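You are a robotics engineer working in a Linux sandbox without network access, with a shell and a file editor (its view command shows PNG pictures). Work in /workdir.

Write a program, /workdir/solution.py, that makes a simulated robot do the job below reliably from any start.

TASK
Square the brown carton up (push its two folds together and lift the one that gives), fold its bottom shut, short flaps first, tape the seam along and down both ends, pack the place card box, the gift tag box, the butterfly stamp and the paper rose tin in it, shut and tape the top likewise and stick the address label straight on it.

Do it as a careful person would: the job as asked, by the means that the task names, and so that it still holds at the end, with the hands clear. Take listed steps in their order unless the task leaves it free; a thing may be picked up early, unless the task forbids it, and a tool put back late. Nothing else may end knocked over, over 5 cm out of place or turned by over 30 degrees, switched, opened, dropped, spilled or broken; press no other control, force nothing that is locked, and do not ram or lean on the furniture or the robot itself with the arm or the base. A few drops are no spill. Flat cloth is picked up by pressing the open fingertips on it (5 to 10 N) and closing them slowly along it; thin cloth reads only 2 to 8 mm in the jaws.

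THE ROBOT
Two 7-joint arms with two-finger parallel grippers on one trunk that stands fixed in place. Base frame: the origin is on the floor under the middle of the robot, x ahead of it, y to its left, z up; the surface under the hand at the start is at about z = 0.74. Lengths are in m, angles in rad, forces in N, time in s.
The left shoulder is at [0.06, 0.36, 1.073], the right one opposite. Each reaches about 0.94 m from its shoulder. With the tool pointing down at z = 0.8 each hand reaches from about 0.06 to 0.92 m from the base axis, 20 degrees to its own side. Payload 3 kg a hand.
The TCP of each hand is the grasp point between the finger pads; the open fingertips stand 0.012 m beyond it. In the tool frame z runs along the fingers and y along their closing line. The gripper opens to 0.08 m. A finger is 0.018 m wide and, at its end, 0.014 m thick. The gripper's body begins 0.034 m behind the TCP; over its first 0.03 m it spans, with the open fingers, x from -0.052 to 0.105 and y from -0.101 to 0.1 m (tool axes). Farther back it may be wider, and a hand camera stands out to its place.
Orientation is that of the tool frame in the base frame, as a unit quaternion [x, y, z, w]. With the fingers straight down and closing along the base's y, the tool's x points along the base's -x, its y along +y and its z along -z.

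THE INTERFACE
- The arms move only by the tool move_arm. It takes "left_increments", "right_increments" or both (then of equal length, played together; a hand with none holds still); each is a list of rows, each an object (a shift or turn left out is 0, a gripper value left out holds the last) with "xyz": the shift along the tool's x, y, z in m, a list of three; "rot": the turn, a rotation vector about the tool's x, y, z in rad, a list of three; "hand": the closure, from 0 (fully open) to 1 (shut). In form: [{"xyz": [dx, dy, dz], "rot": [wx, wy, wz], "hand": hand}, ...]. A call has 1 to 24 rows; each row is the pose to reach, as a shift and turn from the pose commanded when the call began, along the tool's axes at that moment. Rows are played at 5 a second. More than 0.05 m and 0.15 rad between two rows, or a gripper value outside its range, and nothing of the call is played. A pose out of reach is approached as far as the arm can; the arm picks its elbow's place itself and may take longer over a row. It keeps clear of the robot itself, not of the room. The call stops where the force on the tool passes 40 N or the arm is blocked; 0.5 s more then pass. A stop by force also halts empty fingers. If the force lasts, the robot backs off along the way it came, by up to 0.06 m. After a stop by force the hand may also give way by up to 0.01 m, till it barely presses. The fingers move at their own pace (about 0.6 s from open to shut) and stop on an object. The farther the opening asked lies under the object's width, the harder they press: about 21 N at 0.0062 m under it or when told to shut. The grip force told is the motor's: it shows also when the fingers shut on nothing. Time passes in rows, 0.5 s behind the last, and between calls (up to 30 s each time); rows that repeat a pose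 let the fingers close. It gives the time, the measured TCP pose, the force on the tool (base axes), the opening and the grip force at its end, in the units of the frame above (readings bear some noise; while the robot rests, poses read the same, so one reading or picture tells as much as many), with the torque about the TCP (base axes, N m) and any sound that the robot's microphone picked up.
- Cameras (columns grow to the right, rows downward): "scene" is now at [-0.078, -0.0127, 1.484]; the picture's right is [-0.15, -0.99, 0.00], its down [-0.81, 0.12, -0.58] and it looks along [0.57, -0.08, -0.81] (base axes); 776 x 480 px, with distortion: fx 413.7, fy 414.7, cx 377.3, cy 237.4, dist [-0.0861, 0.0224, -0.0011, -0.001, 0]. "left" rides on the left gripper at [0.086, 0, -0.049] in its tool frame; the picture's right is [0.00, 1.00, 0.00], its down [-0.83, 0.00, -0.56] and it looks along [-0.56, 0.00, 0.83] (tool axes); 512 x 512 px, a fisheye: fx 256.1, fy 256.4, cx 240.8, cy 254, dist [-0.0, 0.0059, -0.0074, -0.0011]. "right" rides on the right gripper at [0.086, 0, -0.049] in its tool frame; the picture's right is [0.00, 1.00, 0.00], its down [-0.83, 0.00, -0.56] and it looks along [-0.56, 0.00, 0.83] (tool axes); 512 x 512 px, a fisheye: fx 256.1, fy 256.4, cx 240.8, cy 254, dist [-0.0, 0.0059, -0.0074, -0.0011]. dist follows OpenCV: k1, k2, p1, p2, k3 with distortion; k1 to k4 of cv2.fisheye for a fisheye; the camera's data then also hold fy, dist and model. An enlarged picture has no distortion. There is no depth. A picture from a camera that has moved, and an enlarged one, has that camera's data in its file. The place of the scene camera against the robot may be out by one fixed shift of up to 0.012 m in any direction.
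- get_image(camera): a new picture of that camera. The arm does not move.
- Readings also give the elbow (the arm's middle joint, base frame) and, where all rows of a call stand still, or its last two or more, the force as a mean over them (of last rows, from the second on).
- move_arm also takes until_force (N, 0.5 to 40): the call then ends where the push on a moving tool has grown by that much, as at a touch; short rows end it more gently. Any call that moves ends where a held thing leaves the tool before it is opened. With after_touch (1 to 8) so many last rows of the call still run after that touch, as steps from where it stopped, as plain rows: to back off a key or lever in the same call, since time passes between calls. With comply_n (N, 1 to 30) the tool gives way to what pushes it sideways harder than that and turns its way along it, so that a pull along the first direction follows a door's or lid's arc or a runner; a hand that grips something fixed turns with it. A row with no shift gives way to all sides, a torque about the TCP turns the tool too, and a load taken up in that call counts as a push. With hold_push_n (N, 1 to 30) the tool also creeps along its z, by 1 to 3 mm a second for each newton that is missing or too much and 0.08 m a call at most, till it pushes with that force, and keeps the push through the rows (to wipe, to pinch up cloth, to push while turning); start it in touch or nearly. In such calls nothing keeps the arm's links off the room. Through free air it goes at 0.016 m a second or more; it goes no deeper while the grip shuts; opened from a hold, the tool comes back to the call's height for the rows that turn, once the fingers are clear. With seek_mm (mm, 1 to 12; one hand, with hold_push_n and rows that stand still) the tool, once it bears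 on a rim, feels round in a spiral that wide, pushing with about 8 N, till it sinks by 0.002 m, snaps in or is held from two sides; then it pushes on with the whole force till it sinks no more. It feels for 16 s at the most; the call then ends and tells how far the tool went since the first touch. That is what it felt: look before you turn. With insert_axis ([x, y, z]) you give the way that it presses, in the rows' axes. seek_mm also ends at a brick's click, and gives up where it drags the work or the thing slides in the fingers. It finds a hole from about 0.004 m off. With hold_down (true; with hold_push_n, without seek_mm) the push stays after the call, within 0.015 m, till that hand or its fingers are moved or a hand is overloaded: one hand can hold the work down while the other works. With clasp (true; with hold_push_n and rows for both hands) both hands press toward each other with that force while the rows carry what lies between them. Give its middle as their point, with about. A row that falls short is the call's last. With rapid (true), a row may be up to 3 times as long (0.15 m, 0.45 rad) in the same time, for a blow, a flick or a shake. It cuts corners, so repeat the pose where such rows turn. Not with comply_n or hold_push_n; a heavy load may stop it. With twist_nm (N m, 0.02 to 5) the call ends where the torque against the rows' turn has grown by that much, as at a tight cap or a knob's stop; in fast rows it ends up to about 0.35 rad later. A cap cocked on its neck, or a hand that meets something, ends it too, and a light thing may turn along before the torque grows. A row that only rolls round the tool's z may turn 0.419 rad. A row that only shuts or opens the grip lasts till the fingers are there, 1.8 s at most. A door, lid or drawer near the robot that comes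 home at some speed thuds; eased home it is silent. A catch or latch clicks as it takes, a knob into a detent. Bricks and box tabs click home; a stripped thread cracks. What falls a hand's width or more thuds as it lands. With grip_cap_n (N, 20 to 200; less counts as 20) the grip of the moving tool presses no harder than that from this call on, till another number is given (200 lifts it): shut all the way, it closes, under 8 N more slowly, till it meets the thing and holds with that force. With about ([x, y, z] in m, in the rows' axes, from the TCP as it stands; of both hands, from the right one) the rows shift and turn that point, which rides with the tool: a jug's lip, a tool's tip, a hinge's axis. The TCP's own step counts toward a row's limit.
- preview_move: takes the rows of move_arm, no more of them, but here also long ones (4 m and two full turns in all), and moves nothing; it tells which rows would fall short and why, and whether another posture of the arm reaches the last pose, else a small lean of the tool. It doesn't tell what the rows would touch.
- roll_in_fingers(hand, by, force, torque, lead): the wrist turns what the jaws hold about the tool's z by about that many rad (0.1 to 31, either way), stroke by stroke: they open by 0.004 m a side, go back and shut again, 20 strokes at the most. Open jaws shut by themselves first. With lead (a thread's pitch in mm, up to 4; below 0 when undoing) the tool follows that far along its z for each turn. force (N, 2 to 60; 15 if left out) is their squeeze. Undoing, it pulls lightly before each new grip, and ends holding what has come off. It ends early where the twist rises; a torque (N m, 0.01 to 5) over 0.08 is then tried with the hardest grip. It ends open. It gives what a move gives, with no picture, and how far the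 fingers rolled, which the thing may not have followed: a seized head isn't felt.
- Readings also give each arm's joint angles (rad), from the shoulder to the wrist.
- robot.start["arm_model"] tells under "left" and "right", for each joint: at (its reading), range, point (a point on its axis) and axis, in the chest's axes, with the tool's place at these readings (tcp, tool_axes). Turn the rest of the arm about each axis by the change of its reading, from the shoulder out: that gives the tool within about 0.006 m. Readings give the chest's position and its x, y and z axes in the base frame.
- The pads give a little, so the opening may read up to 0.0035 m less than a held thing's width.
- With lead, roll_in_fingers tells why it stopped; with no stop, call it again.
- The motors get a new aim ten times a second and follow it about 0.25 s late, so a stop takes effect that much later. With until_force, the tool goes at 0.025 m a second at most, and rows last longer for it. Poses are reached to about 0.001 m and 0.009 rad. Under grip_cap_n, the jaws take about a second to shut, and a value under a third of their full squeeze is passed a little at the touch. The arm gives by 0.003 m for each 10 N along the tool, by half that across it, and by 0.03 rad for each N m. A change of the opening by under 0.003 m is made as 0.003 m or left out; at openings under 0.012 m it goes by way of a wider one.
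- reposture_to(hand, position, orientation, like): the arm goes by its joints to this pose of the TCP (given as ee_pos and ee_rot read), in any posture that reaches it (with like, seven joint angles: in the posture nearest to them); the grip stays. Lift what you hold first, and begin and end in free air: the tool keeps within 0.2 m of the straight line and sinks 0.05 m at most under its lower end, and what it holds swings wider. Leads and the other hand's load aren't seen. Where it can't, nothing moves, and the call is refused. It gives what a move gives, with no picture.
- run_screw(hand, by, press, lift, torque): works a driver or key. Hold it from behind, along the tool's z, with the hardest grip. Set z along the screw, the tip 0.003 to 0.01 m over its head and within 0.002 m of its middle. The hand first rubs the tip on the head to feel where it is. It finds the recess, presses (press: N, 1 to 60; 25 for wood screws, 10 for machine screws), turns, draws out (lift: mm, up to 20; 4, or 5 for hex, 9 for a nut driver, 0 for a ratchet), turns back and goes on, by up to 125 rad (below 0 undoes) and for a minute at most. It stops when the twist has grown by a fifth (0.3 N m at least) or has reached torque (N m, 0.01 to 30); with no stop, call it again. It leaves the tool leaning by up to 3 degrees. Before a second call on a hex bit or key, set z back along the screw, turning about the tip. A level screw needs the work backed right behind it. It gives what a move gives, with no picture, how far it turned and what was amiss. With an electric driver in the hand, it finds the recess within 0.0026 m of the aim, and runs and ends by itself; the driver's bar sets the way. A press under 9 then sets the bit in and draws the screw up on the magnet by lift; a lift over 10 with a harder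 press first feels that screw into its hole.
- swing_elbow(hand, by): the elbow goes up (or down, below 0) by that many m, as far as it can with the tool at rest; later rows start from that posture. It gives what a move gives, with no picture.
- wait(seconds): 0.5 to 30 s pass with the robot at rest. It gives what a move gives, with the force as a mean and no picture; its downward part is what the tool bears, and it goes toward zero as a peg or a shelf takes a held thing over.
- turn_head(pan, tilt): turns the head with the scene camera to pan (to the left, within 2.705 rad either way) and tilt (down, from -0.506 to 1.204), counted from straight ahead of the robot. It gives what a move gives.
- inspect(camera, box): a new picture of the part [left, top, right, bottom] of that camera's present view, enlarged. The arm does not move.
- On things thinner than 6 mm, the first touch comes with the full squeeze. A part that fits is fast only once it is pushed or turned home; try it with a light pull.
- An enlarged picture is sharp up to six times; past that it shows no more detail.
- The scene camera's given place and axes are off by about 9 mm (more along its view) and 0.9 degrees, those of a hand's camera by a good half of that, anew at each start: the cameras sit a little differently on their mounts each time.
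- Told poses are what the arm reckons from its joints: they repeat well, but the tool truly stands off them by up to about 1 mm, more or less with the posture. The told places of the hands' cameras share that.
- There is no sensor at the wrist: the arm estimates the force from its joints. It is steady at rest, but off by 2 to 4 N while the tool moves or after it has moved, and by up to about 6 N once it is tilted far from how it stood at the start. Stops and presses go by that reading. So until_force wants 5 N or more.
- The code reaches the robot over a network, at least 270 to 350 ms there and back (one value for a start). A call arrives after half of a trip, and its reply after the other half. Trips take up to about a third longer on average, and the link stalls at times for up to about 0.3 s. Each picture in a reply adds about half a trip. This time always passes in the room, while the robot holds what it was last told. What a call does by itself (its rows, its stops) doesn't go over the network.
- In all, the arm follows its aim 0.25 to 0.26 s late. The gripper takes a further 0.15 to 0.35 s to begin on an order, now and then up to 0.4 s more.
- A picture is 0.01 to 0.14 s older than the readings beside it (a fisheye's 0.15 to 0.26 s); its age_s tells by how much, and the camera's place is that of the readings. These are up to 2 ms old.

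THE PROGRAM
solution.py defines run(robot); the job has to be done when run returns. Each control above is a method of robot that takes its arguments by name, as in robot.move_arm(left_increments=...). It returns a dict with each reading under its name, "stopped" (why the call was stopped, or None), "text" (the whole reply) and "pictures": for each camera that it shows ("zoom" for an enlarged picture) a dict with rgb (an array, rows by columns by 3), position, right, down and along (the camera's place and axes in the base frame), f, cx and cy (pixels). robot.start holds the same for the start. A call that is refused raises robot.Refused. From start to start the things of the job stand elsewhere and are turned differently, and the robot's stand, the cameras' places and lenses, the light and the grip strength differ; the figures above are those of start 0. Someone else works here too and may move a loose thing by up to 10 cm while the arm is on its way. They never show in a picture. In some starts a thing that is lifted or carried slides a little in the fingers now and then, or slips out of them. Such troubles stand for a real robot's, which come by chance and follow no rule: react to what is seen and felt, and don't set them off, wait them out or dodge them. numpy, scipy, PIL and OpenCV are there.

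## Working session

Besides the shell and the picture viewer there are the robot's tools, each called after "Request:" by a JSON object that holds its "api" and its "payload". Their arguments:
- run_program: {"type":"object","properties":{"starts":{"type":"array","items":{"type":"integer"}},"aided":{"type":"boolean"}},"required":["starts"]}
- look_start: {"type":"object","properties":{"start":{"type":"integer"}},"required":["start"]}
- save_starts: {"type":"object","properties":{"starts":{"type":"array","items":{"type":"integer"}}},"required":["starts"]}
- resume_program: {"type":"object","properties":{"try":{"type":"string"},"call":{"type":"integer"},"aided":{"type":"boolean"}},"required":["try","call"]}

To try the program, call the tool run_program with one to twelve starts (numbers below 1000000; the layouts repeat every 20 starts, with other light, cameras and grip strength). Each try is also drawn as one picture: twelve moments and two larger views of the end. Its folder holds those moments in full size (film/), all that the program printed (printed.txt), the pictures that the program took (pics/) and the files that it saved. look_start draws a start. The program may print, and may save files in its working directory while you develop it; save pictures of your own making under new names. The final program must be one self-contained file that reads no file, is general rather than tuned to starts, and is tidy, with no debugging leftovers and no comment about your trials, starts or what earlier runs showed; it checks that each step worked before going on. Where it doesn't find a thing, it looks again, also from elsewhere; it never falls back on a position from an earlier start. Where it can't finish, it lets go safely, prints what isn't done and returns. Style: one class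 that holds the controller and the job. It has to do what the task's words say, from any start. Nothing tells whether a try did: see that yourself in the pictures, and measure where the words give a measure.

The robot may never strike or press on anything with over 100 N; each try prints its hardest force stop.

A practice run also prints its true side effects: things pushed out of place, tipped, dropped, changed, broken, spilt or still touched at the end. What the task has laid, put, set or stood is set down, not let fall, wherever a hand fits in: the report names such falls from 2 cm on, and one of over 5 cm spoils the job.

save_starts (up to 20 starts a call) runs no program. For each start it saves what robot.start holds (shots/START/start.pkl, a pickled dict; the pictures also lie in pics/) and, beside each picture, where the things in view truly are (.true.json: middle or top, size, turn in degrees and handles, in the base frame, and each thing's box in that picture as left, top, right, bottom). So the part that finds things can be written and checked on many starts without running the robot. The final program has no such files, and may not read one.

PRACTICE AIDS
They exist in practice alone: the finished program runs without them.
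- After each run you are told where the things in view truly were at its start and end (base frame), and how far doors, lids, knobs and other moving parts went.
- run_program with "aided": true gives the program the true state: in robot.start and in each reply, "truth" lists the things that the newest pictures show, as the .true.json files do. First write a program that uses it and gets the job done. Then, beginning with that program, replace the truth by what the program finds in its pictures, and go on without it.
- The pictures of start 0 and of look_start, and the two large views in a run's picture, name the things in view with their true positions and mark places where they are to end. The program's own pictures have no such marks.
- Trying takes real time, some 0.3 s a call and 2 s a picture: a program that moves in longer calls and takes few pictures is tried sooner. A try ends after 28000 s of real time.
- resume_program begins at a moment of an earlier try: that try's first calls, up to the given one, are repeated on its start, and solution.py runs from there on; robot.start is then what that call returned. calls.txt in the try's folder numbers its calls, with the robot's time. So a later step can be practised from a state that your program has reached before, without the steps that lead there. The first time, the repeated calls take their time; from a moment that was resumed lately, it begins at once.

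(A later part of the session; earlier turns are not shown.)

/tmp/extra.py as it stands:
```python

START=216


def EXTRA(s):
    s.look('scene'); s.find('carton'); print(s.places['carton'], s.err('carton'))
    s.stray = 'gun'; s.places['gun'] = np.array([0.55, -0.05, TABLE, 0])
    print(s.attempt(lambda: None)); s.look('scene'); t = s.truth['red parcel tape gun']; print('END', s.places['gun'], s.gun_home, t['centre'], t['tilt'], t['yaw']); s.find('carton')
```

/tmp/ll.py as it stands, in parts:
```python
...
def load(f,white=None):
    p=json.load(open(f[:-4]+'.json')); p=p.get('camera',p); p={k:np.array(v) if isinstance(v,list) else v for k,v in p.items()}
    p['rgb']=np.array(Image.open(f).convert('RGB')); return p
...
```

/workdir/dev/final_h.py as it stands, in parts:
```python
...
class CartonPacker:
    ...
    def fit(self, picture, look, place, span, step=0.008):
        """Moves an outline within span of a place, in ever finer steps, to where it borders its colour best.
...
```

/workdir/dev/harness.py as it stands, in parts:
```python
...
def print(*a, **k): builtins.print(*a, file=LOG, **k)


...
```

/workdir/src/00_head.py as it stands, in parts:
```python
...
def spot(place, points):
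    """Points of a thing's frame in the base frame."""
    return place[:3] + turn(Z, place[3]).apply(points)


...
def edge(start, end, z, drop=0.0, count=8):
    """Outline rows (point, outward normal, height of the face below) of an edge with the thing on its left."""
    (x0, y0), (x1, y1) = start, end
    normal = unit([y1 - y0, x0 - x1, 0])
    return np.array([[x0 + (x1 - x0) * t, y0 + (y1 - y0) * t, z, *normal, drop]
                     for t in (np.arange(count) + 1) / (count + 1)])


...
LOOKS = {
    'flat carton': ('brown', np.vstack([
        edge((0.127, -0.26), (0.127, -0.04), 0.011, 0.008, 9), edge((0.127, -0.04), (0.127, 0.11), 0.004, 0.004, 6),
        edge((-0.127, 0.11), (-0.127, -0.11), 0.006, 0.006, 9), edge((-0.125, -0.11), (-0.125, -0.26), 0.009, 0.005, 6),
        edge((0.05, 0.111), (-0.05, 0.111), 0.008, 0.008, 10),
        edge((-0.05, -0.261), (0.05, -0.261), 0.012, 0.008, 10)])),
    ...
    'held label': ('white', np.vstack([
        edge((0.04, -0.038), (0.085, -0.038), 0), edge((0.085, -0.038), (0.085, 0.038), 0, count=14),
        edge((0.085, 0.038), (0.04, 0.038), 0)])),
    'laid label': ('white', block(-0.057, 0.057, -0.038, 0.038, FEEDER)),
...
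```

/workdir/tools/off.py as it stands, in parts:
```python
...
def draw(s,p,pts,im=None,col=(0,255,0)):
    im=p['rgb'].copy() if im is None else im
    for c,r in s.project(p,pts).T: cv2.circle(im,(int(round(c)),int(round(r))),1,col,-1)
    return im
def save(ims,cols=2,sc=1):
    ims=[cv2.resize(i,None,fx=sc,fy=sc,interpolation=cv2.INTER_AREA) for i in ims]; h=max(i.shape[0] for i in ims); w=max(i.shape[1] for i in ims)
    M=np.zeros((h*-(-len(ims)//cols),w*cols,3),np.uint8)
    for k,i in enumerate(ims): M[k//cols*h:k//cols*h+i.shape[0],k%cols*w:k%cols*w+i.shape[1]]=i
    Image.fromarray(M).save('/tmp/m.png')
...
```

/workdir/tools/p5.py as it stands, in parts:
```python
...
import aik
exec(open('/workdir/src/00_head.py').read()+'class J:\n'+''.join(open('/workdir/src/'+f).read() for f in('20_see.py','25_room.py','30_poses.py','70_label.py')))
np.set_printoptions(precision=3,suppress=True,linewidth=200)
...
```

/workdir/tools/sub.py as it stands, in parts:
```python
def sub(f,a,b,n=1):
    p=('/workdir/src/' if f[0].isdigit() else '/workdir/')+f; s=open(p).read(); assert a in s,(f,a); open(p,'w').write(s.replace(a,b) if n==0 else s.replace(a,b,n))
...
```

Request:
{"api": "run_program", "payload": {"starts": [370,371,379,384,389], "aided": true}}

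```text
start 370: the program ran to its end; ended at 393 s after 167 calls; force stops 1, the hardest at 40 N; side effects: none; picture: runs/158_start370/film.png
truly, at the start (base frame, m): brown carton middle [0.439, 0.207, 0.742], turned -79.0 degrees; place card box middle [0.639, 0.53, 0.762], turned -140.0 degrees; brown carton inside top [0.395, 0.198, 0.818], turned -79.0 degrees; gift tag box middle [0.569, 0.467, 0.76], turned -140.0 degrees; butterfly stamp middle [0.554, 0.631, 0.759], turned -135.0 degrees; paper rose tin middle [0.482, 0.57, 0.762], turned -140.0 degrees; address label middle [0.406, -0.306, 0.815], turned -82.0 degrees; brown carton back wall middle [0.468, 0.06, 0.751], turned to 178.0 degrees (shut 90.0, open 0.0); brown carton back top flap middle [0.555, 0.077, 0.751], turned to -0.0 degrees (shut 90.0, open 0.0); brown carton back bottom flap middle [0.381, 0.042, 0.751], turned to 0.0 degrees (shut 90.0, open 0.0); carton leaflet middle [0.705, 0.156, 0.873], turned -89.0 degrees; order board middle [0.563, 0.547, 0.743], turned -140.0 degrees; red parcel tape gun middle [0.414, -0.124, 0.769], turned -12.0 degrees; brown carton front top flap middle [0.526, 0.224, 0.742], turned to 0.0 degrees (shut 90.0, open 0.0); brown carton left wall middle [0.432, 0.241, 0.748], turned to 2.0 degrees (shut 90.0, open 0.0); brown carton front bottom flap middle [0.352, 0.189, 0.742], turned to 0.0 degrees (shut 90.0, open 0.0)
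truly, at the end (base frame, m): brown carton middle [0.434, 0.229, 0.742], turned -92.0 degrees; place card box middle [0.639, 0.53, 0.762], turned -140.0 degrees; gift tag box middle [0.569, 0.467, 0.76], turned -140.0 degrees; butterfly stamp middle [0.554, 0.631, 0.759], turned -135.0 degrees; paper rose tin middle [0.482, 0.57, 0.762], turned -140.0 degrees; address label middle [0.443, 0.197, 0.891], turned 177.0 degrees; brown carton left top flap middle [0.523, 0.317, 0.816], turned to 0.0 degrees (shut 90.0, open 0.0); brown carton back top flap middle [0.521, 0.184, 0.89], turned to -0.2 degrees (shut 90.0, open 0.0); brown carton left wall middle [0.438, 0.32, 0.816], turned to 73.6 degrees (shut 90.0, open 0.0); brown carton back wall middle [0.433, 0.187, 0.889], turned to 106.4 degrees (shut 90.0, open 0.0); label feeder middle [0.431, -0.302, 0.777], turned -82.0 degrees; carton leaflet middle [0.705, 0.156, 0.873], turned -89.0 degrees; order board middle [0.563, 0.547, 0.743], turned -140.0 degrees; brown carton left bottom flap middle [0.353, 0.323, 0.816], turned to 0.0 degrees (shut 90.0, open 0.0); brown carton back bottom flap middle [0.344, 0.191, 0.889], turned to 0.0 degrees (shut 90.0, open 0.0); tea towel middle [0.695, -0.586, 0.756], its own corners [[0.67, -0.513, 0.741], [0.567, -0.609, 0.741], [0.812, -0.639, 0.744], [0.743, -0.471, 0.742]], 28% lying open
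truly, parts that move: brown carton back wall turns from 90 (shut) to 0 (open) degrees: 178 at the start, 45 to 178 on the way, 106.4 at the end; brown carton back top flap turns from 90 (shut) to 0 (open) degrees: -0 at the start, -0.3 to -0 on the way, -0.2 at the end; brown carton back bottom flap turns from 90 (shut) to 0 (open) degrees: 0 at the start, 0 to 0 on the way, 0 at the end; brown carton front top flap turns from 90 (shut) to 0 (open) degrees: 0 at the start, 0 to 0.1 on the way, 0.1 at the end; brown carton left wall turns from 90 (shut) to 0 (open) degrees: 2 at the start, 2 to 135 on the way, 73.6 at the end; brown carton front bottom flap turns from 90 (shut) to 0 (open) degrees: 0 at the start, 0 to 0.1 on the way, 0.1 at the end; brown carton left top flap turns from 90 (shut) to 0 (open) degrees: 0 at the start, 0 to 0 on the way, 0 at the end; brown carton right bottom flap turns from 90 (shut) to 0 (open) degrees: -0 at the start, -0 to -0 on the way, 0 at the end

start 371: the program ran to its end; ended at 194 s after 89 calls; force stops 0; side effects: none; picture: runs/158_start371/film.png
truly, at the start (base frame, m): brown carton middle [0.634, 0.079, 0.742], turned -90.0 degrees; place card box middle [0.631, 0.295, 0.762], turned 123.0 degrees; brown carton inside top [0.589, 0.079, 0.818], turned -90.0 degrees; gift tag box middle [0.578, 0.372, 0.76], turned 123.0 degrees; butterfly stamp middle [0.742, 0.366, 0.759], turned 128.0 degrees; paper rose tin middle [0.691, 0.445, 0.762], turned 123.0 degrees; address label middle [0.632, -0.492, 0.815], turned -112.0 degrees; brown carton back bottom flap middle [0.544, -0.07, 0.751], turned to 0.0 degrees (shut 90.0, open 0.0); brown carton right bottom flap middle [0.547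, -0.106, 0.744], turned to -0.0 degrees (shut 90.0, open 0.0); brown carton back wall middle [0.632, -0.071, 0.751], turned to 178.0 degrees (shut 90.0, open 0.0); brown carton front bottom flap middle [0.545, 0.079, 0.742], turned to 0.0 degrees (shut 90.0, open 0.0); brown carton left bottom flap middle [0.549, 0.115, 0.748], turned to 0.0 degrees (shut 90.0, open 0.0); order board middle [0.658, 0.368, 0.743], turned 123.0 degrees; brown carton left wall middle [0.634, 0.114, 0.748], turned to 2.0 degrees (shut 90.0, open 0.0); brown carton back top flap middle [0.721, -0.072, 0.751], turned to 0.0 degrees (shut 90.0, open 0.0); brown carton front top flap middle [0.722, 0.078, 0.742], turned to 0.0 degrees (shut 90.0, open 0.0)
truly, at the end (base frame, m): brown carton middle [0.549, 0.012, 0.742], turned -95.0 degrees; place card box middle [0.631, 0.295, 0.762], turned 123.0 degrees; gift tag box middle [0.578, 0.372, 0.76], turned 123.0 degrees; butterfly stamp middle [0.742, 0.366, 0.759], turned 128.0 degrees; paper rose tin middle [0.691, 0.445, 0.762], turned 123.0 degrees; address label middle [0.553, -0.017, 0.891], turned -6.0 degrees; label feeder middle [0.656, -0.502, 0.777], turned -112.0 degrees; red parcel tape gun middle [0.626, -0.315, 0.769], turned -7.0 degrees; order board middle [0.658, 0.368, 0.743], turned 123.0 degrees; brown carton right top flap middle [0.622, -0.129, 0.815], turned to 0.0 degrees (shut 90.0, open 0.0); brown carton right wall middle [0.537, -0.122, 0.815], turned to 72.7 degrees (shut 90.0, open 0.0); brown carton left wall middle [0.557, 0.101, 0.816], turned to 72.7 degrees (shut 90.0, open 0.0); brown carton left top flap middle [0.642, 0.093, 0.816], turned to 0.0 degrees (shut 90.0, open 0.0); brown carton back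 top flap middle [0.634, -0.04, 0.889], turned to 0.0 degrees (shut 90.0, open 0.0); brown carton left bottom flap middle [0.473, 0.109, 0.816], turned to 0.0 degrees (shut 90.0, open 0.0); brown carton right bottom flap middle [0.453, -0.114, 0.815], turned to -0.0 degrees (shut 90.0, open 0.0)
truly, parts that move: brown carton back bottom flap turns from 90 (shut) to 0 (open) degrees: 0 at the start, 0 to 0 on the way, 0 at the end; brown carton right bottom flap turns from 90 (shut) to 0 (open) degrees: -0 at the start, -0 to -0 on the way, -0 at the end; brown carton back wall turns from 90 (shut) to 0 (open) degrees: 178 at the start, 46.2 to 178 on the way, 107.3 at the end; brown carton front bottom flap turns from 90 (shut) to 0 (open) degrees: 0 at the start, 0 to 0.2 on the way, 0.2 at the end; brown carton left bottom flap turns from 90 (shut) to 0 (open) degrees: 0 at the start, 0 to 0 on the way, 0 at the end; brown carton left wall turns from 90 (shut) to 0 (open) degrees: 2 at the start, 2 to 133.8 on the way, 72.7 at the end; brown carton back top flap turns from 90 (shut) to 0 (open) degrees: 0 at the start, 0 to 0 on the way, 0 at the end; brown carton front top flap turns from 90 (shut) to 0 (open) degrees: 0 at the start, 0 to 0.1 on the way, 0.1 at the end

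start 379: the program ran to its end; ended at 229 s after 102 calls; force stops 0; side effects: none; picture: runs/158_start379/film.png
truly, at the start (base frame, m): brown carton middle [0.356, 0.149, 0.742], turned -85.0 degrees; place card box middle [0.442, 0.388, 0.762], turned 100.0 degrees; brown carton inside top [0.312, 0.146, 0.818], turned -85.0 degrees; gift tag box middle [0.423, 0.48, 0.76], turned 100.0 degrees; butterfly stamp middle [0.572, 0.41, 0.759], turned 105.0 degrees; paper rose tin middle [0.556, 0.502, 0.762], turned 100.0 degrees; address label middle [0.468, -0.418, 0.815], turned -94.0 degrees; carton leaflet middle [0.722, 0.074, 0.873], turned -83.0 degrees; brown carton back top flap middle [0.457, 0.008, 0.751], turned to 0.0 degrees (shut 90.0, open 0.0); brown carton back wall middle [0.369, 0.0, 0.751], turned to 178.0 degrees (shut 90.0, open 0.0); brown carton front top flap middle [0.445, 0.157, 0.742], turned to 0.0 degrees (shut 90.0, open 0.0); brown carton left top flap middle [0.438, 0.192, 0.748], turned to 0.0 degrees (shut 90.0, open 0.0); order board middle [0.495, 0.444, 0.743], turned 100.0 degrees; brown carton left wall middle [0.353, 0.184, 0.748], turned to 2.0 degrees (shut 90.0, open 0.0); brown carton back bottom flap middle [0.28, -0.008, 0.751], turned to 0.0 degrees (shut 90.0, open 0.0); red parcel tape gun middle [0.402, -0.231, 0.769], turned 0.0 degrees
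truly, at the end (base frame, m): brown carton middle [0.443, 0.099, 0.742], turned -90.0 degrees; place card box middle [0.442, 0.388, 0.762], turned 100.0 degrees; gift tag box middle [0.423, 0.48, 0.76], turned 100.0 degrees; butterfly stamp middle [0.572, 0.41, 0.759], turned 105.0 degrees; paper rose tin middle [0.556, 0.502, 0.762], turned 100.0 degrees; address label middle [0.451, 0.073, 0.89], turned -1.0 degrees; label feeder middle [0.494, -0.42, 0.777], turned -94.0 degrees; brown carton left top flap middle [0.529, 0.187, 0.816], turned to 0.0 degrees (shut 90.0, open 0.0); order board middle [0.495, 0.444, 0.743], turned 100.0 degrees; red parcel tape gun middle [0.532, -0.226, 0.769], turned 1.0 degrees; brown carton left wall middle [0.444, 0.188, 0.816], turned to 72.0 degrees (shut 90.0, open 0.0); brown carton back top flap middle [0.532, 0.052, 0.888], turned to 0.0 degrees (shut 90.0, open 0.0); brown carton left bottom flap middle [0.359, 0.188, 0.816], turned to 0.0 degrees (shut 90.0, open 0.0); brown carton back wall middle [0.443, 0.053, 0.888], turned to 108.0 degrees (shut 90.0, open 0.0); carton leaflet middle [0.722, 0.074, 0.873], turned -83.0 degrees; tea towel middle [0.695, -0.686, 0.756], its own corners [[0.67, -0.613, 0.741], [0.567, -0.709, 0.741], [0.812, -0.739, 0.744], [0.743, -0.571, 0.742]], 28% lying open
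truly, parts that move: brown carton back top flap turns from 90 (shut) to 0 (open) degrees: 0 at the start, 0 to 0 on the way, 0 at the end; brown carton back wall turns from 90 (shut) to 0 (open) degrees: 178 at the start, 45.7 to 178 on the way, 108 at the end; brown carton front top flap turns from 90 (shut) to 0 (open) degrees: 0 at the start, 0 to 0.2 on the way, 0.2 at the end; brown carton left top flap turns from 90 (shut) to 0 (open) degrees: 0 at the start, 0 to 0 on the way, 0 at the end; brown carton left wall turns from 90 (shut) to 0 (open) degrees: 2 at the start, 2 to 134.3 on the way, 72 at the end; brown carton back bottom flap turns from 90 (shut) to 0 (open) degrees: 0 at the start, 0 to 0 on the way, 0 at the end; brown carton right wall turns from 90 (shut) to 0 (open) degrees: 2 at the start, 2 to 134.3 on the way, 72 at the end; brown carton right top flap turns from 90 (shut) to 0 (open) degrees: -0 at the start, -0 to -0 on the way, 0 at the end

start 384: the program ran to its end; ended at 199 s after 88 calls; force stops 0; side effects: none; picture: runs/158_start384/film.png
truly, at the start (base frame, m): brown carton middle [0.508, 0.092, 0.742], turned -71.0 degrees; place card box middle [0.559, 0.461, 0.762], turned 29.0 degrees; brown carton inside top [0.465, 0.077, 0.818], turned -71.0 degrees; gift tag box middle [0.64, 0.509, 0.76], turned 29.0 degrees; butterfly stamp middle [0.623, 0.346, 0.759], turned 34.0 degrees; paper rose tin middle [0.706, 0.391, 0.762], turned 29.0 degrees; address label middle [0.627, -0.475, 0.815], turned -59.0 degrees; brown carton back wall middle [0.556, -0.05, 0.751], turned to 178.0 degrees (shut 90.0, open 0.0); brown carton back top flap middle [0.64, -0.021, 0.751], turned to 0.0 degrees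 (shut 90.0, open 0.0); brown carton back bottom flap middle [0.472, -0.079, 0.751], turned to 0.0 degrees (shut 90.0, open 0.0); red parcel tape gun middle [0.582, -0.285, 0.769], turned 5.0 degrees; order board middle [0.631, 0.43, 0.743], turned 29.0 degrees; brown carton front top flap middle [0.592, 0.12, 0.742], turned to 0.0 degrees (shut 90.0, open 0.0); brown carton front bottom flap middle [0.424, 0.063, 0.742], turned to 0.0 degrees (shut 90.0, open 0.0); carton leaflet middle [0.897, -0.073, 0.873], turned -79.0 degrees; brown carton left wall middle [0.496, 0.125, 0.748], turned to 2.0 degrees (shut 90.0, open 0.0)
truly, at the end (base frame, m): brown carton middle [0.507, 0.046, 0.742], turned -80.0 degrees; place card box middle [0.559, 0.461, 0.762], turned 29.0 degrees; gift tag box middle [0.64, 0.509, 0.76], turned 29.0 degrees; butterfly stamp middle [0.623, 0.346, 0.759], turned 34.0 degrees; paper rose tin middle [0.706, 0.391, 0.762], turned 29.0 degrees; address label middle [0.521, 0.021, 0.892], turned 8.0 degrees; label feeder middle [0.649, -0.462, 0.777], turned -59.0 degrees; red parcel tape gun middle [0.582, -0.285, 0.769], turned 5.0 degrees; order board middle [0.631, 0.43, 0.743], turned 29.0 degrees; brown carton left top flap middle [0.575, 0.151, 0.816], turned to 0.0 degrees (shut 90.0, open 0.0); brown carton left wall middle [0.491, 0.136, 0.816], turned to 74.1 degrees (shut 90.0, open 0.0); brown carton right wall middle [0.529, -0.084, 0.815], turned to 74.1 degrees (shut 90.0, open 0.0); brown carton right top flap middle [0.613, -0.07, 0.815], turned to 0.0 degrees (shut 90.0, open 0.0); brown carton back top flap middle [0.601, 0.021, 0.89], turned to 0.0 degrees (shut 90.0, open 0.0); brown carton left bottom flap middle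 [0.408, 0.122, 0.816], turned to 0.0 degrees (shut 90.0, open 0.0); brown carton right bottom flap middle [0.445, -0.098, 0.815], turned to -0.0 degrees (shut 90.0, open 0.0)
truly, parts that move: brown carton back wall turns from 90 (shut) to 0 (open) degrees: 178 at the start, 45.5 to 178 on the way, 105.9 at the end; brown carton back top flap turns from 90 (shut) to 0 (open) degrees: 0 at the start, 0 to 0 on the way, 0 at the end; brown carton back bottom flap turns from 90 (shut) to 0 (open) degrees: 0 at the start, 0 to 0 on the way, 0 at the end; brown carton front top flap turns from 90 (shut) to 0 (open) degrees: 0 at the start, 0 to 0.1 on the way, 0.1 at the end; brown carton front bottom flap turns from 90 (shut) to 0 (open) degrees: 0 at the start, 0 to 0.2 on the way, 0.2 at the end; brown carton left wall turns from 90 (shut) to 0 (open) degrees: 2 at the start, 2 to 134.5 on the way, 74.1 at the end; brown carton left top flap turns from 90 (shut) to 0 (open) degrees: 0 at the start, 0 to 0 on the way, 0 at the end; brown carton right bottom flap turns from 90 (shut) to 0 (open) degrees: -0 at the start, -0 to -0 on the way, -0 at the end

start 389: the program ran to its end; ended at 195 s after 87 calls; force stops 0; side effects: none; picture: runs/158_start389/film.png
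truly, at the start (base frame, m): brown carton middle [0.539, 0.087, 0.742], turned -99.0 degrees; place card box middle [0.575, 0.316, 0.762], turned 173.0 degrees; brown carton inside top [0.495, 0.094, 0.818], turned -99.0 degrees; gift tag box middle [0.481, 0.324, 0.76], turned 173.0 degrees; butterfly stamp middle [0.591, 0.447, 0.759], turned 178.0 degrees; paper rose tin middle [0.497, 0.458, 0.762], turned 173.0 degrees; address label middle [0.521, -0.459, 0.815], turned -68.0 degrees; brown carton back wall middle [0.515, -0.061, 0.751], turned to 178.0 degrees (shut 90.0, open 0.0); order board middle [0.536, 0.383, 0.743], turned 173.0 degrees; brown carton back top flap middle [0.603, -0.075, 0.751], turned to 0.0 degrees (shut 90.0, open 0.0); brown carton back bottom flap middle [0.427, -0.047, 0.751], turned to 0.0 degrees (shut 90.0, open 0.0); brown carton left wall middle [0.545, 0.121, 0.748], turned to 2.0 degrees (shut 90.0, open 0.0); brown carton front top flap middle [0.627, 0.073, 0.742], turned to 0.0 degrees (shut 90.0, open 0.0); brown carton left top flap middle [0.629, 0.108, 0.748], turned to 0.0 degrees (shut 90.0, open 0.0); brown carton front bottom flap middle [0.451, 0.101, 0.742], turned to 0.0 degrees (shut 90.0, open 0.0); brown carton left bottom flap middle [0.461, 0.135, 0.748], turned to 0.0 degrees (shut 90.0, open 0.0)
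truly, at the end (base frame, m): brown carton middle [0.481, 0.044, 0.742], turned -84.0 degrees; place card box middle [0.575, 0.316, 0.762], turned 173.0 degrees; gift tag box middle [0.482, 0.328, 0.76], turned 173.0 degrees; butterfly stamp middle [0.591, 0.447, 0.759], turned 178.0 degrees; paper rose tin middle [0.497, 0.458, 0.762], turned 173.0 degrees; address label middle [0.497, 0.008, 0.891], turned 5.0 degrees; label feeder middle [0.545, -0.449, 0.777], turned -68.0 degrees; red parcel tape gun middle [0.536, -0.279, 0.769], turned 3.0 degrees; order board middle [0.536, 0.383, 0.743], turned 173.0 degrees; brown carton left top flap middle [0.556, 0.143, 0.816], turned to 0.0 degrees (shut 90.0, open 0.0); brown carton left wall middle [0.472, 0.134, 0.816], turned to 73.1 degrees (shut 90.0, open 0.0); brown carton right top flap middle [0.58, -0.08, 0.815], turned to 0.0 degrees (shut 90.0, open 0.0); brown carton right wall middle [0.496, -0.089, 0.815], turned to 73.1 degrees (shut 90.0, open 0.0); carton leaflet middle [0.795, 0.107, 0.873], turned -99.0 degrees; brown carton back top flap middle [0.574, 0.01, 0.889], turned to 0.0 degrees (shut 90.0, open 0.0); brown carton left bottom flap middle [0.387, 0.125, 0.816], turned to 0.0 degrees (shut 90.0, open 0.0)
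truly, parts that move: brown carton back wall turns from 90 (shut) to 0 (open) degrees: 178 at the start, 46 to 178 on the way, 106.9 at the end; brown carton back top flap turns from 90 (shut) to 0 (open) degrees: 0 at the start, 0 to 0 on the way, 0 at the end; brown carton back bottom flap turns from 90 (shut) to 0 (open) degrees: 0 at the start, 0 to 0 on the way, 0 at the end; brown carton left wall turns from 90 (shut) to 0 (open) degrees: 2 at the start, 2 to 134 on the way, 73.1 at the end; brown carton front top flap turns from 90 (shut) to 0 (open) degrees: 0 at the start, 0 to 0.2 on the way, 0.1 at the end; brown carton left top flap turns from 90 (shut) to 0 (open) degrees: 0 at the start, 0 to 0 on the way, 0 at the end; brown carton front bottom flap turns from 90 (shut) to 0 (open) degrees: 0 at the start, 0 to 0 on the way, 0 at the end; brown carton left bottom flap turns from 90 (shut) to 0 (open) degrees: 0 at the start, 0 to 0 on the way, 0 at the end
```

```bash
cd /workdir && for d in runs/158_*; do echo $d; sed -n '/== 2/,$p' $d/log.txt | cut -c1-210; done; cat > /tmp/sl.py <<'E'
exec(open('/workdir/tools/off.py').read())
s=CartonPacker.__new__(CartonPacker); s.places={}; ims=[]
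for f in sorted(glob.glob('/workdir/runs/%s_*/slide_*.pkl'%sys.argv[1])):
    p,t,place,r=pickle.load(open(f,'rb'))
    slid,score=s.fit(p, LOOKS['held label'], np.zeros(4), (0.02, 0.012, 0.008, 16), 0.004)
    print(f[-26:],slid*(1e3,1e3,1e3,1),round(float(score),2))
    ims.append(draw(s,p,spot(slid,LOOKS['held label'][1][:,:3]))[100:420,90:410])
save(ims,5,1)
E
python3 /tmp/sl.py 158
```

```text
runs/158_start370
== 2 square the carton up: call 133 t 319 [ 0.433  0.201  0.74  -2.721] rw76 carton -0.2 -9.4 -0.7
  DELTA 5
  SLIDE left [ 0.    -1.886] [np.float32(0.971019)] true -1.2791149121980538 63 #149
  #166 see laid label True score 1.00 moved [-4.4 -5.3 -0.3] err laid l -4.1 -1.7 0.0
LAID [ 10.  -4. 151.] -0.27911491219805384 0
PEAK MB 145 cpu 16
runs/158_start371
== 2 square the carton up: call 56 t 126 [ 0.543 -0.021  0.74  -5.632] rw74 carton -4.5 -9.4 -0.6
  DELTA -5
  SLIDE right [-0.003 -5.343] [np.float32(1.0)] true -3.36842646664725 63 #69
  #88 see laid label True score 1.00 moved [-7.5  6.6  0. ] err laid l -7.5 1.6 0.4
LAID [ 10.   5. 151.] -0.3684264666472501 0
PEAK MB 144 cpu 11
runs/158_start379
== 2 square the carton up: call 67 t 157 [ 0.443  0.068  0.74  -1.118] rw75 carton -0.4 -8.8 -1.1
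  DELTA 5
  #72 STOP stopped in row 4 (right hand): the held thing left the tool; the commanded pose is now the measured one ['take_label', 'peel_label', 'play', 'move']
  SLIDE right [-0.002 -1.886] [np.float32(0.9990087)] true -0.8818022299960404 63 #82
  #101 see laid label True score 1.00 moved [-6.6  6.6 -0.3] err laid l -4.9 1.5 -0.4
LAID [  8.   5. 150.] 0.11819777000395959 0
PEAK MB 143 cpu 12
runs/158_start384
== 2 square the carton up: call 56 t 129 [0.513 0.015 0.74  8.729] rw75 carton 2.6 -10.3 -1.3
  DELTA 5
  #60 STOP stopped in row 5 (right hand): the held thing left the tool; the commanded pose is now the measured one ['take_label', 'peel_label', 'play', 'move']
  SLIDE right [-0.005 -5.814] [np.float32(0.9921827)] true -3.729369671101992 63 #69
  #87 see laid label True score 1.00 moved [-6.6  5.  -1.1] err laid l -4.6 0.8 -0.4
LAID [  9.   4. 152.] -0.7293696711019919 0
PEAK MB 144 cpu 10
runs/158_start389
== 2 square the carton up: call 56 t 131 [0.486 0.009 0.74  5.474] rw74 carton 0.6 -12.9 -0.5
  DELTA -9
  SLIDE right [0.003 5.028] [np.float32(0.9967277)] true 2.526239486005551 63 #68
  #86 see laid label True score 1.00 moved [-4.4 -2.2  0. ] err laid l -5.8 -0.7 0.5
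LAID [ 11.  -2. 151.] -0.4737605139944492 0
PEAK MB 145 cpu 11
158_start370/slide_149.pkl [ 8.5    0.25  -4.75  -1.886] 0.97
/158_start371/slide_69.pkl [13.    -3.25  -3.75  -5.343] 1.0
/158_start379/slide_82.pkl [15.75  -2.    -6.    -1.886] 1.0
/158_start384/slide_69.pkl [12.5   -4.75  -5.    -5.814] 0.99
/158_start389/slide_68.pkl [ 5.5    3.25  -3.25   5.028] 1.0
```

View /tmp/m.png

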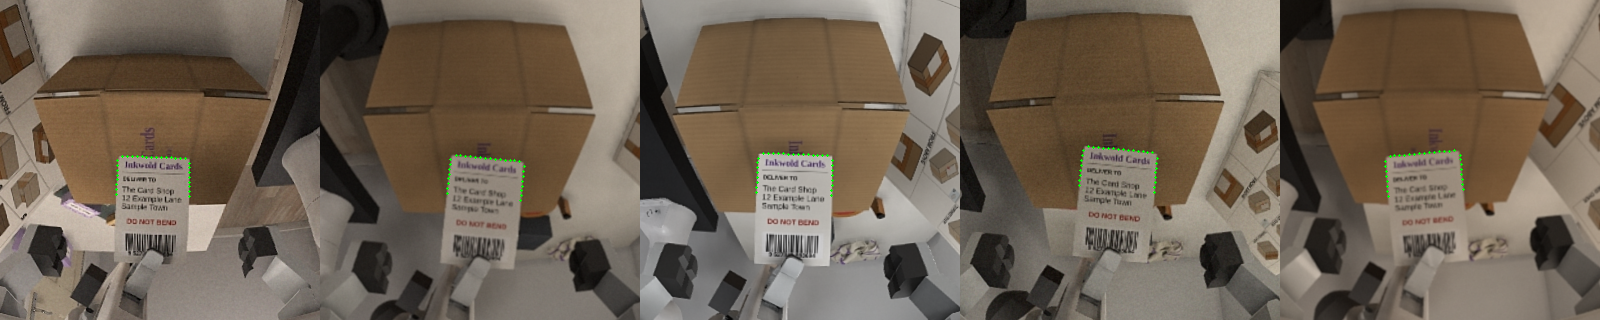

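```bash
cd /workdir && python3 - <<'E'
exec(open('/workdir/tools/sub.py').read())
sub('00_head.py',"""        edge((0.04, -0.038), (0.085, -0.038), 0), edge((0.085, -0.038), (0.085, 0.038), 0, count=14),
        edge((0.085, 0.038), (0.04, 0.038), 0)])),""","""        edge((0.055, -0.038), (0.096, -0.038), -0.005), edge((0.096, -0.038), (0.096, 0.038), -0.005, count=14),
        edge((0.096, 0.038), (0.055, 0.038), -0.005)])),""")
E
python3 /tmp/sl.py 158; sed -n '1,/== 2/p' runs/158_start370/log.txt | cut -c1-230; sed -n '/def squaring_place/,/def stand_up/p' src/40_carton.py
```

```text
158_start370/slide_149.pkl [-2.25   0.25  -1.    -1.694] 0.97
/158_start371/slide_69.pkl [ 2.    -2.25   1.    -5.222] 1.0
/158_start379/slide_82.pkl [ 4.75  -1.5   -1.    -1.976] 1.0
/158_start384/slide_69.pkl [ 1.75  -3.5   -1.    -6.069] 0.99
/158_start389/slide_68.pkl [-5.75   2.75   2.25   4.657] 1.0
== 1 find the things: call 20 t 35   wall -0.72
  #46 STOP stopped in row 4 (left hand): the force on the tool passed its limit at 40 N (the readings are from after the stop); the ['attempt', 'square_up', 'play', 'move']
  #56 see carton False score 0.30 moved [0. 0. 0.] err carton -2.7 -26.0 -0.0
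  #59 see carton False score 0.32 moved [0. 0. 0.] err carton -2.7 -26.0 -0.0
  #61 see carton False score 0.37 moved [0. 0. 0.] err carton -2.7 -26.0 -0.0
TROUBLE at call 64 t 148 ['square_up:1178', 'leave:1184', 'find:716']
TROUBLE left [0.601 0.399 1.08 ] [-1.3  0.6  2.2] [-1.58  0.57  1.7   2.04 -0.61  1.25  0.36]
TROUBLE right [ 0.6  -0.4   1.08] [0.3 1.1 0.6] [-1.58  0.57  1.7   2.04 -0.6   1.24  0.35]
Trouble: the carton is not to be seen.
== 2 square the carton up: call 133 t 319 [ 0.433  0.201  0.74  -2.721] rw76 carton -0.2 -9.4 -0.7
    def squaring_place(self, things, tolerance=0.0):
        """Where the hands have most room and reach to square the carton up, and that room.

        It is the carton's own place if that nearly does."""
        place = self.places['flat carton']
        places = self.grid(place, np.arange(-10, 11) * 0.01, np.arange(-16, 17) * 0.005, np.arange(-9, 10) * 5)
        hands = self.swept(self.squaring())
        whole, walls = block(*BULK['flat carton'][0][:4], 0, count=10), block(-0.07, 0.07, -0.26, 0.11, 0, count=3)
        room = np.min([self.room(hands, places, things), self.room_to_slide(whole, place, places, things),
                       self.room(self.beads(walls), places, ['table edge'])], axis=0)
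        strain = (np.maximum(np.abs(places[:, 3] - 4) - 14, 0) / 500
                  + np.maximum(np.abs(places[:, 0] - 0.51) - 0.09, 0) / 4
                  + self.cramp([shifted(self.clasp(STAND_UP, 0, 0.03), -0.08 * Y)], places, 0.36) / 4)
        way = apart(places, place)
        merit = np.minimum(room, 0.013) - strain - 0.03 * way
        best = way.argmin() if merit[way.argmin()] > merit.max() - tolerance else merit.argmax()
        return places[best], room[best]

    def make_room(self):
        """Slides the gun aside if it is too near the carton for the one hand or too near the shoulder for the other."""
        things = self.around_carton()
        cramp = self.cramp([self.at_gun(*GUN_HELD)], self.places['gun'][None], GUN_SPAN)
        if self.squaring_place(things)[1] < 0.003 or cramp > 0.03:
            work = self.swept(course(self.squaring_place(things - {'gun'})[0], self.squaring()))
            self.slide_gun(lambda: self.gun_stand([self.at_gun(*GUN_HELD)], 'flat carton', work=work))

    def slide_flat(self, tolerance):
        """Slides the flat carton to where it is best squared up."""
        for _ in range(3):
            place, goal = self.places['flat carton'], self.squaring_place(self.around_carton(), tolerance)[0]
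            if apart(goal, place) == 0:
                return
            there = self.approach('flat carton', self.on_flat(0.0125), 0.07, 0, [placed(goal, self.on_flat(0.0085))])
            if apart(there, place) == 0:
                self.play(place, self.on_flat(0.017), pace=0.02)
                self.play(place, self.on_flat(0.0085), pace=0.003)
                self.play(goal, self.on_flat(0.0085), pace=0.005)
                self.shift(SIDE, 0.02 * Z, pace=0.01)
                self.rest()
                self.places['flat carton'], tolerance = goal, 0.008
                self.find('flat carton')

    def squeeze(self, place):
        """How hard the two hands press toward each other."""
        return (self.force('left') - self.force('right')) @ heading(place[3] + 90) / 2

    def flatten(self):
        """Presses a carton that has sprung back half open flat again, following its top round the creases."""
        steps = [shifted({'right': self.at_folds(angle, 0, 0)['right']}, (0, 0.13, 0.0037))
                 for angle in range(72, -1, -12)]
        place = self.places['flat carton']
        self.hover(place, steps[0], 0.03, 0, course(place, steps))
        if not self.play(place, *steps, pace=0.005, dwell=20, until_force=22):
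            raise RuntimeError('the carton does not go flat again')
        self.shift(['right'], 0.05 * Z, pace=0.01)
        self.rest()
        self.find('flat carton')

    def reach_folds(self, gape):
        """Brings the fingertips down beside the two folds of the flat carton, and tells its place."""
        for attempt in range(4):
            self.slide_flat(0.008 if attempt else 0.003)
            place, steps = self.places['flat carton'], self.raising(gape)
            onward = course(place, steps + self.overbending())
            if apart(self.approach('flat carton', steps[0], 0.07, 0.048, onward), place) == 0:
                self.play(place, shifted(steps[0], 0.015 * Z), pace=0.03)
                self.play(place, steps[0], pace=0.004)
                return place
        raise RuntimeError('the flat carton does not stay in one place')

    def open_folds(self, most):
        """Pushes the folds together and lifts the right one, lower each time until the fingertips catch its crease.

        most is the angle by which the carton may gape."""
        place = self.reach_folds(most)
        free = self.squeeze(place)
        for gape in np.arange(most, 1, -0.3):
            steps = self.raising(gape)
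            self.play(place, steps[1], pace=0.005)
            self.play(place, *steps[2:4], pace=0.005)
            if self.squeeze(place) - free > 7:
                self.opened = True
                self.play(place, *steps[4:6], pace=0.005)
                if self.squeeze(place) - free < 13:
                    return place
                self.play(place, *steps[4::-1], pace=0.005)
                break
            again = shifted({'right': self.raising(gape - 0.3)[0]['right']}, -0.007 * Y)
            self.play(place, shifted(again, 0.02 * Z), again, pace=0.01)
        raise RuntimeError('the right fold does not give')

    def square_up(self):
        """Opens the flat carton and bends its walls on past upright, as the card springs back."""
        if self.opened:
            self.flatten()
        place, steps = self.open_folds(10 if self.opened else 2.5), self.raising()
        self.play(place, *steps[6:8], pace=0.01)
        before, down_the_wall = self.pose('right')[0], (turn(Z, place[3]) * turn(X, -52)).apply(Y)
        self.shift(['right'], 0.004 * down_the_wall, pace=0.002)
        if (self.pose('right')[0] - before) @ down_the_wall > 0.002:
            raise RuntimeError('the fingertips have slipped off the edge of the wall')
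        self.play(place, *steps[8:], pace=0.01)
        left = {'left': steps[-1]['left']}
        self.play(place, shifted(left, (0, 0.02, 0.002)), pace=0.004, until_force=30)  # the fold drops off with a jolt
        self.play(place, shifted(left, (0, 0.04, 0.04)), shifted(left, (0, 0.1, 0.2)))
        self.play(place, *self.overbending()[:6], pace=0.01)
        self.play(place, *self.overbending()[6:], pace=0.01)
        self.shift(['right'], 0.02 * Z, pace=0.006)
        self.shift(['right'], 0.1 * Z - 0.05 * Y, roughly=True)
        self.leave(np.append(spot(place, (0, -0.08, 0)), place[3]), lying(BOTTOM_UP, 87, 83, 79, 75), 0)

    def leave(self, place, shapes, doubt=0.014):
        """Takes the hands away and looks whether the carton has the place and one of the shapes that it should."""
        self.rest()
        self.places['carton'], self.shapes = place, shapes
        if apart(self.find('carton'), place) < doubt:
            self.places['carton'] = place

    def station(self, mid, *steps):
        """The place with the most room to fold and tape the carton at, and to take these steps too."""
        top = mid + LID
        turning = [placed(np.array([0, 0, 0, yaw]), self.at_corners(diagonal, top - 0.025, 0.02))
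                   for diagonal, yaws in ((1, (0, 50, 100)), (-1, (-80, -40, 0))) for yaw in yaws]
        folding = [self.beside_long_flaps(mid + HINGE, SPREAD if mid == UPRIGHT else 0)]
        taping = [self.with_roller(0.113, top, 50), self.with_roller(0.13, top - 0.055, 80)]
        places = self.grid(np.array([0, 0, TABLE, -15]), np.arange(0.4, 0.585, 0.005), np.arange(-0.07, 0.24, 0.005), 0)
        things = self.around_carton()
        room = np.min([self.room(self.swept(turning + folding + list(steps)), places, things),
                       self.room(self.swept(taping), places, things - {'gun'}),
                       self.room(self.beads(disc(0, 0, 0.137, 0, count=48)), places, things),
                       self.room(self.beads(disc(0, 0, 0.118, 0)), places, ['table edge'])], axis=0)
        if mid == UPRIGHT:
            room = np.min([room] + [self.grasps(name, places)[1].max(0) + 0.004 for name in GOODS], axis=0)
        strain = (0.05 * np.linalg.norm(places[:, :2] - (0.51, 0.05), axis=1)
                  + (self.cramp(turning, places, 0.35) + self.cramp(steps, places, 0.25)) / 4)
        return self.roomiest(places, room, strain)

    def roll_over(self, hold, goal, shapes, angle=90, lift=0.025):
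        """Clasps the carton by its end walls, lifts it, rolls it by an angle away from the robot and sets it down."""
        def rolling(start):
            return [placed(start + (goal - start) * share, self.clasp(hold, angle * share, -0.0035, lift))
                    for share in np.linspace(0, 1, 16)]

        leaving = course(goal, [self.clasp(hold, angle, *row) for row in ((0.015, 0), (0.02, 0.06), (0.04, 0.12))])
        place = self.approach('carton', self.clasp(hold, 0, 0.03), 0.06, 0.04, rolling(self.places['carton']) + leaving)
        self.play(place, self.clasp(hold, 0, 0.02), pace=0.012)
        free = self.squeeze(place)
        self.play(place, self.clasp(hold, 0, -0.0035), pace=0.004)
        if self.squeeze(place) - free < 2.5:
            raise RuntimeError('the carton is not between the hands')
        self.move(rolling(place)[0], pace=0.008)
        self.move(*rolling(place)[1:])
        self.play(goal, self.clasp(hold, angle, -0.0035), pace=0.004)
        for step, pace in zip(leaving, (0.005, 0.03, 0.045)):
            self.move(step, pace=pace)
        self.leave(goal, shapes)

    def fetch(self, mid, goal=None):
        """Slides the standing carton back to its site, or to another goal, if the hands have room at its ends."""
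        hold, place, goal = sliding(mid), self.places['carton'], self.places['site'] if goal is None else goal
        room = self.room(self.swept([self.clasp(hold, 0, 0.02)]), np.array([place, goal]), self.around_carton())
        if apart(place, goal) > (0.01 if self.jams else 0.025) and room.min() > 0:
            self.rest()
            self.roll_over(hold, goal, self.shapes, 0, 0)

    def stand_up(self):
```

```bash
cd /workdir && python3 tools/build.py final && cp solution.py dev/final_i.py && rm -rf dev/src_i && cp -r src dev/src_i && awk 'length>120' solution.py | wc -l
```

```text
0
```

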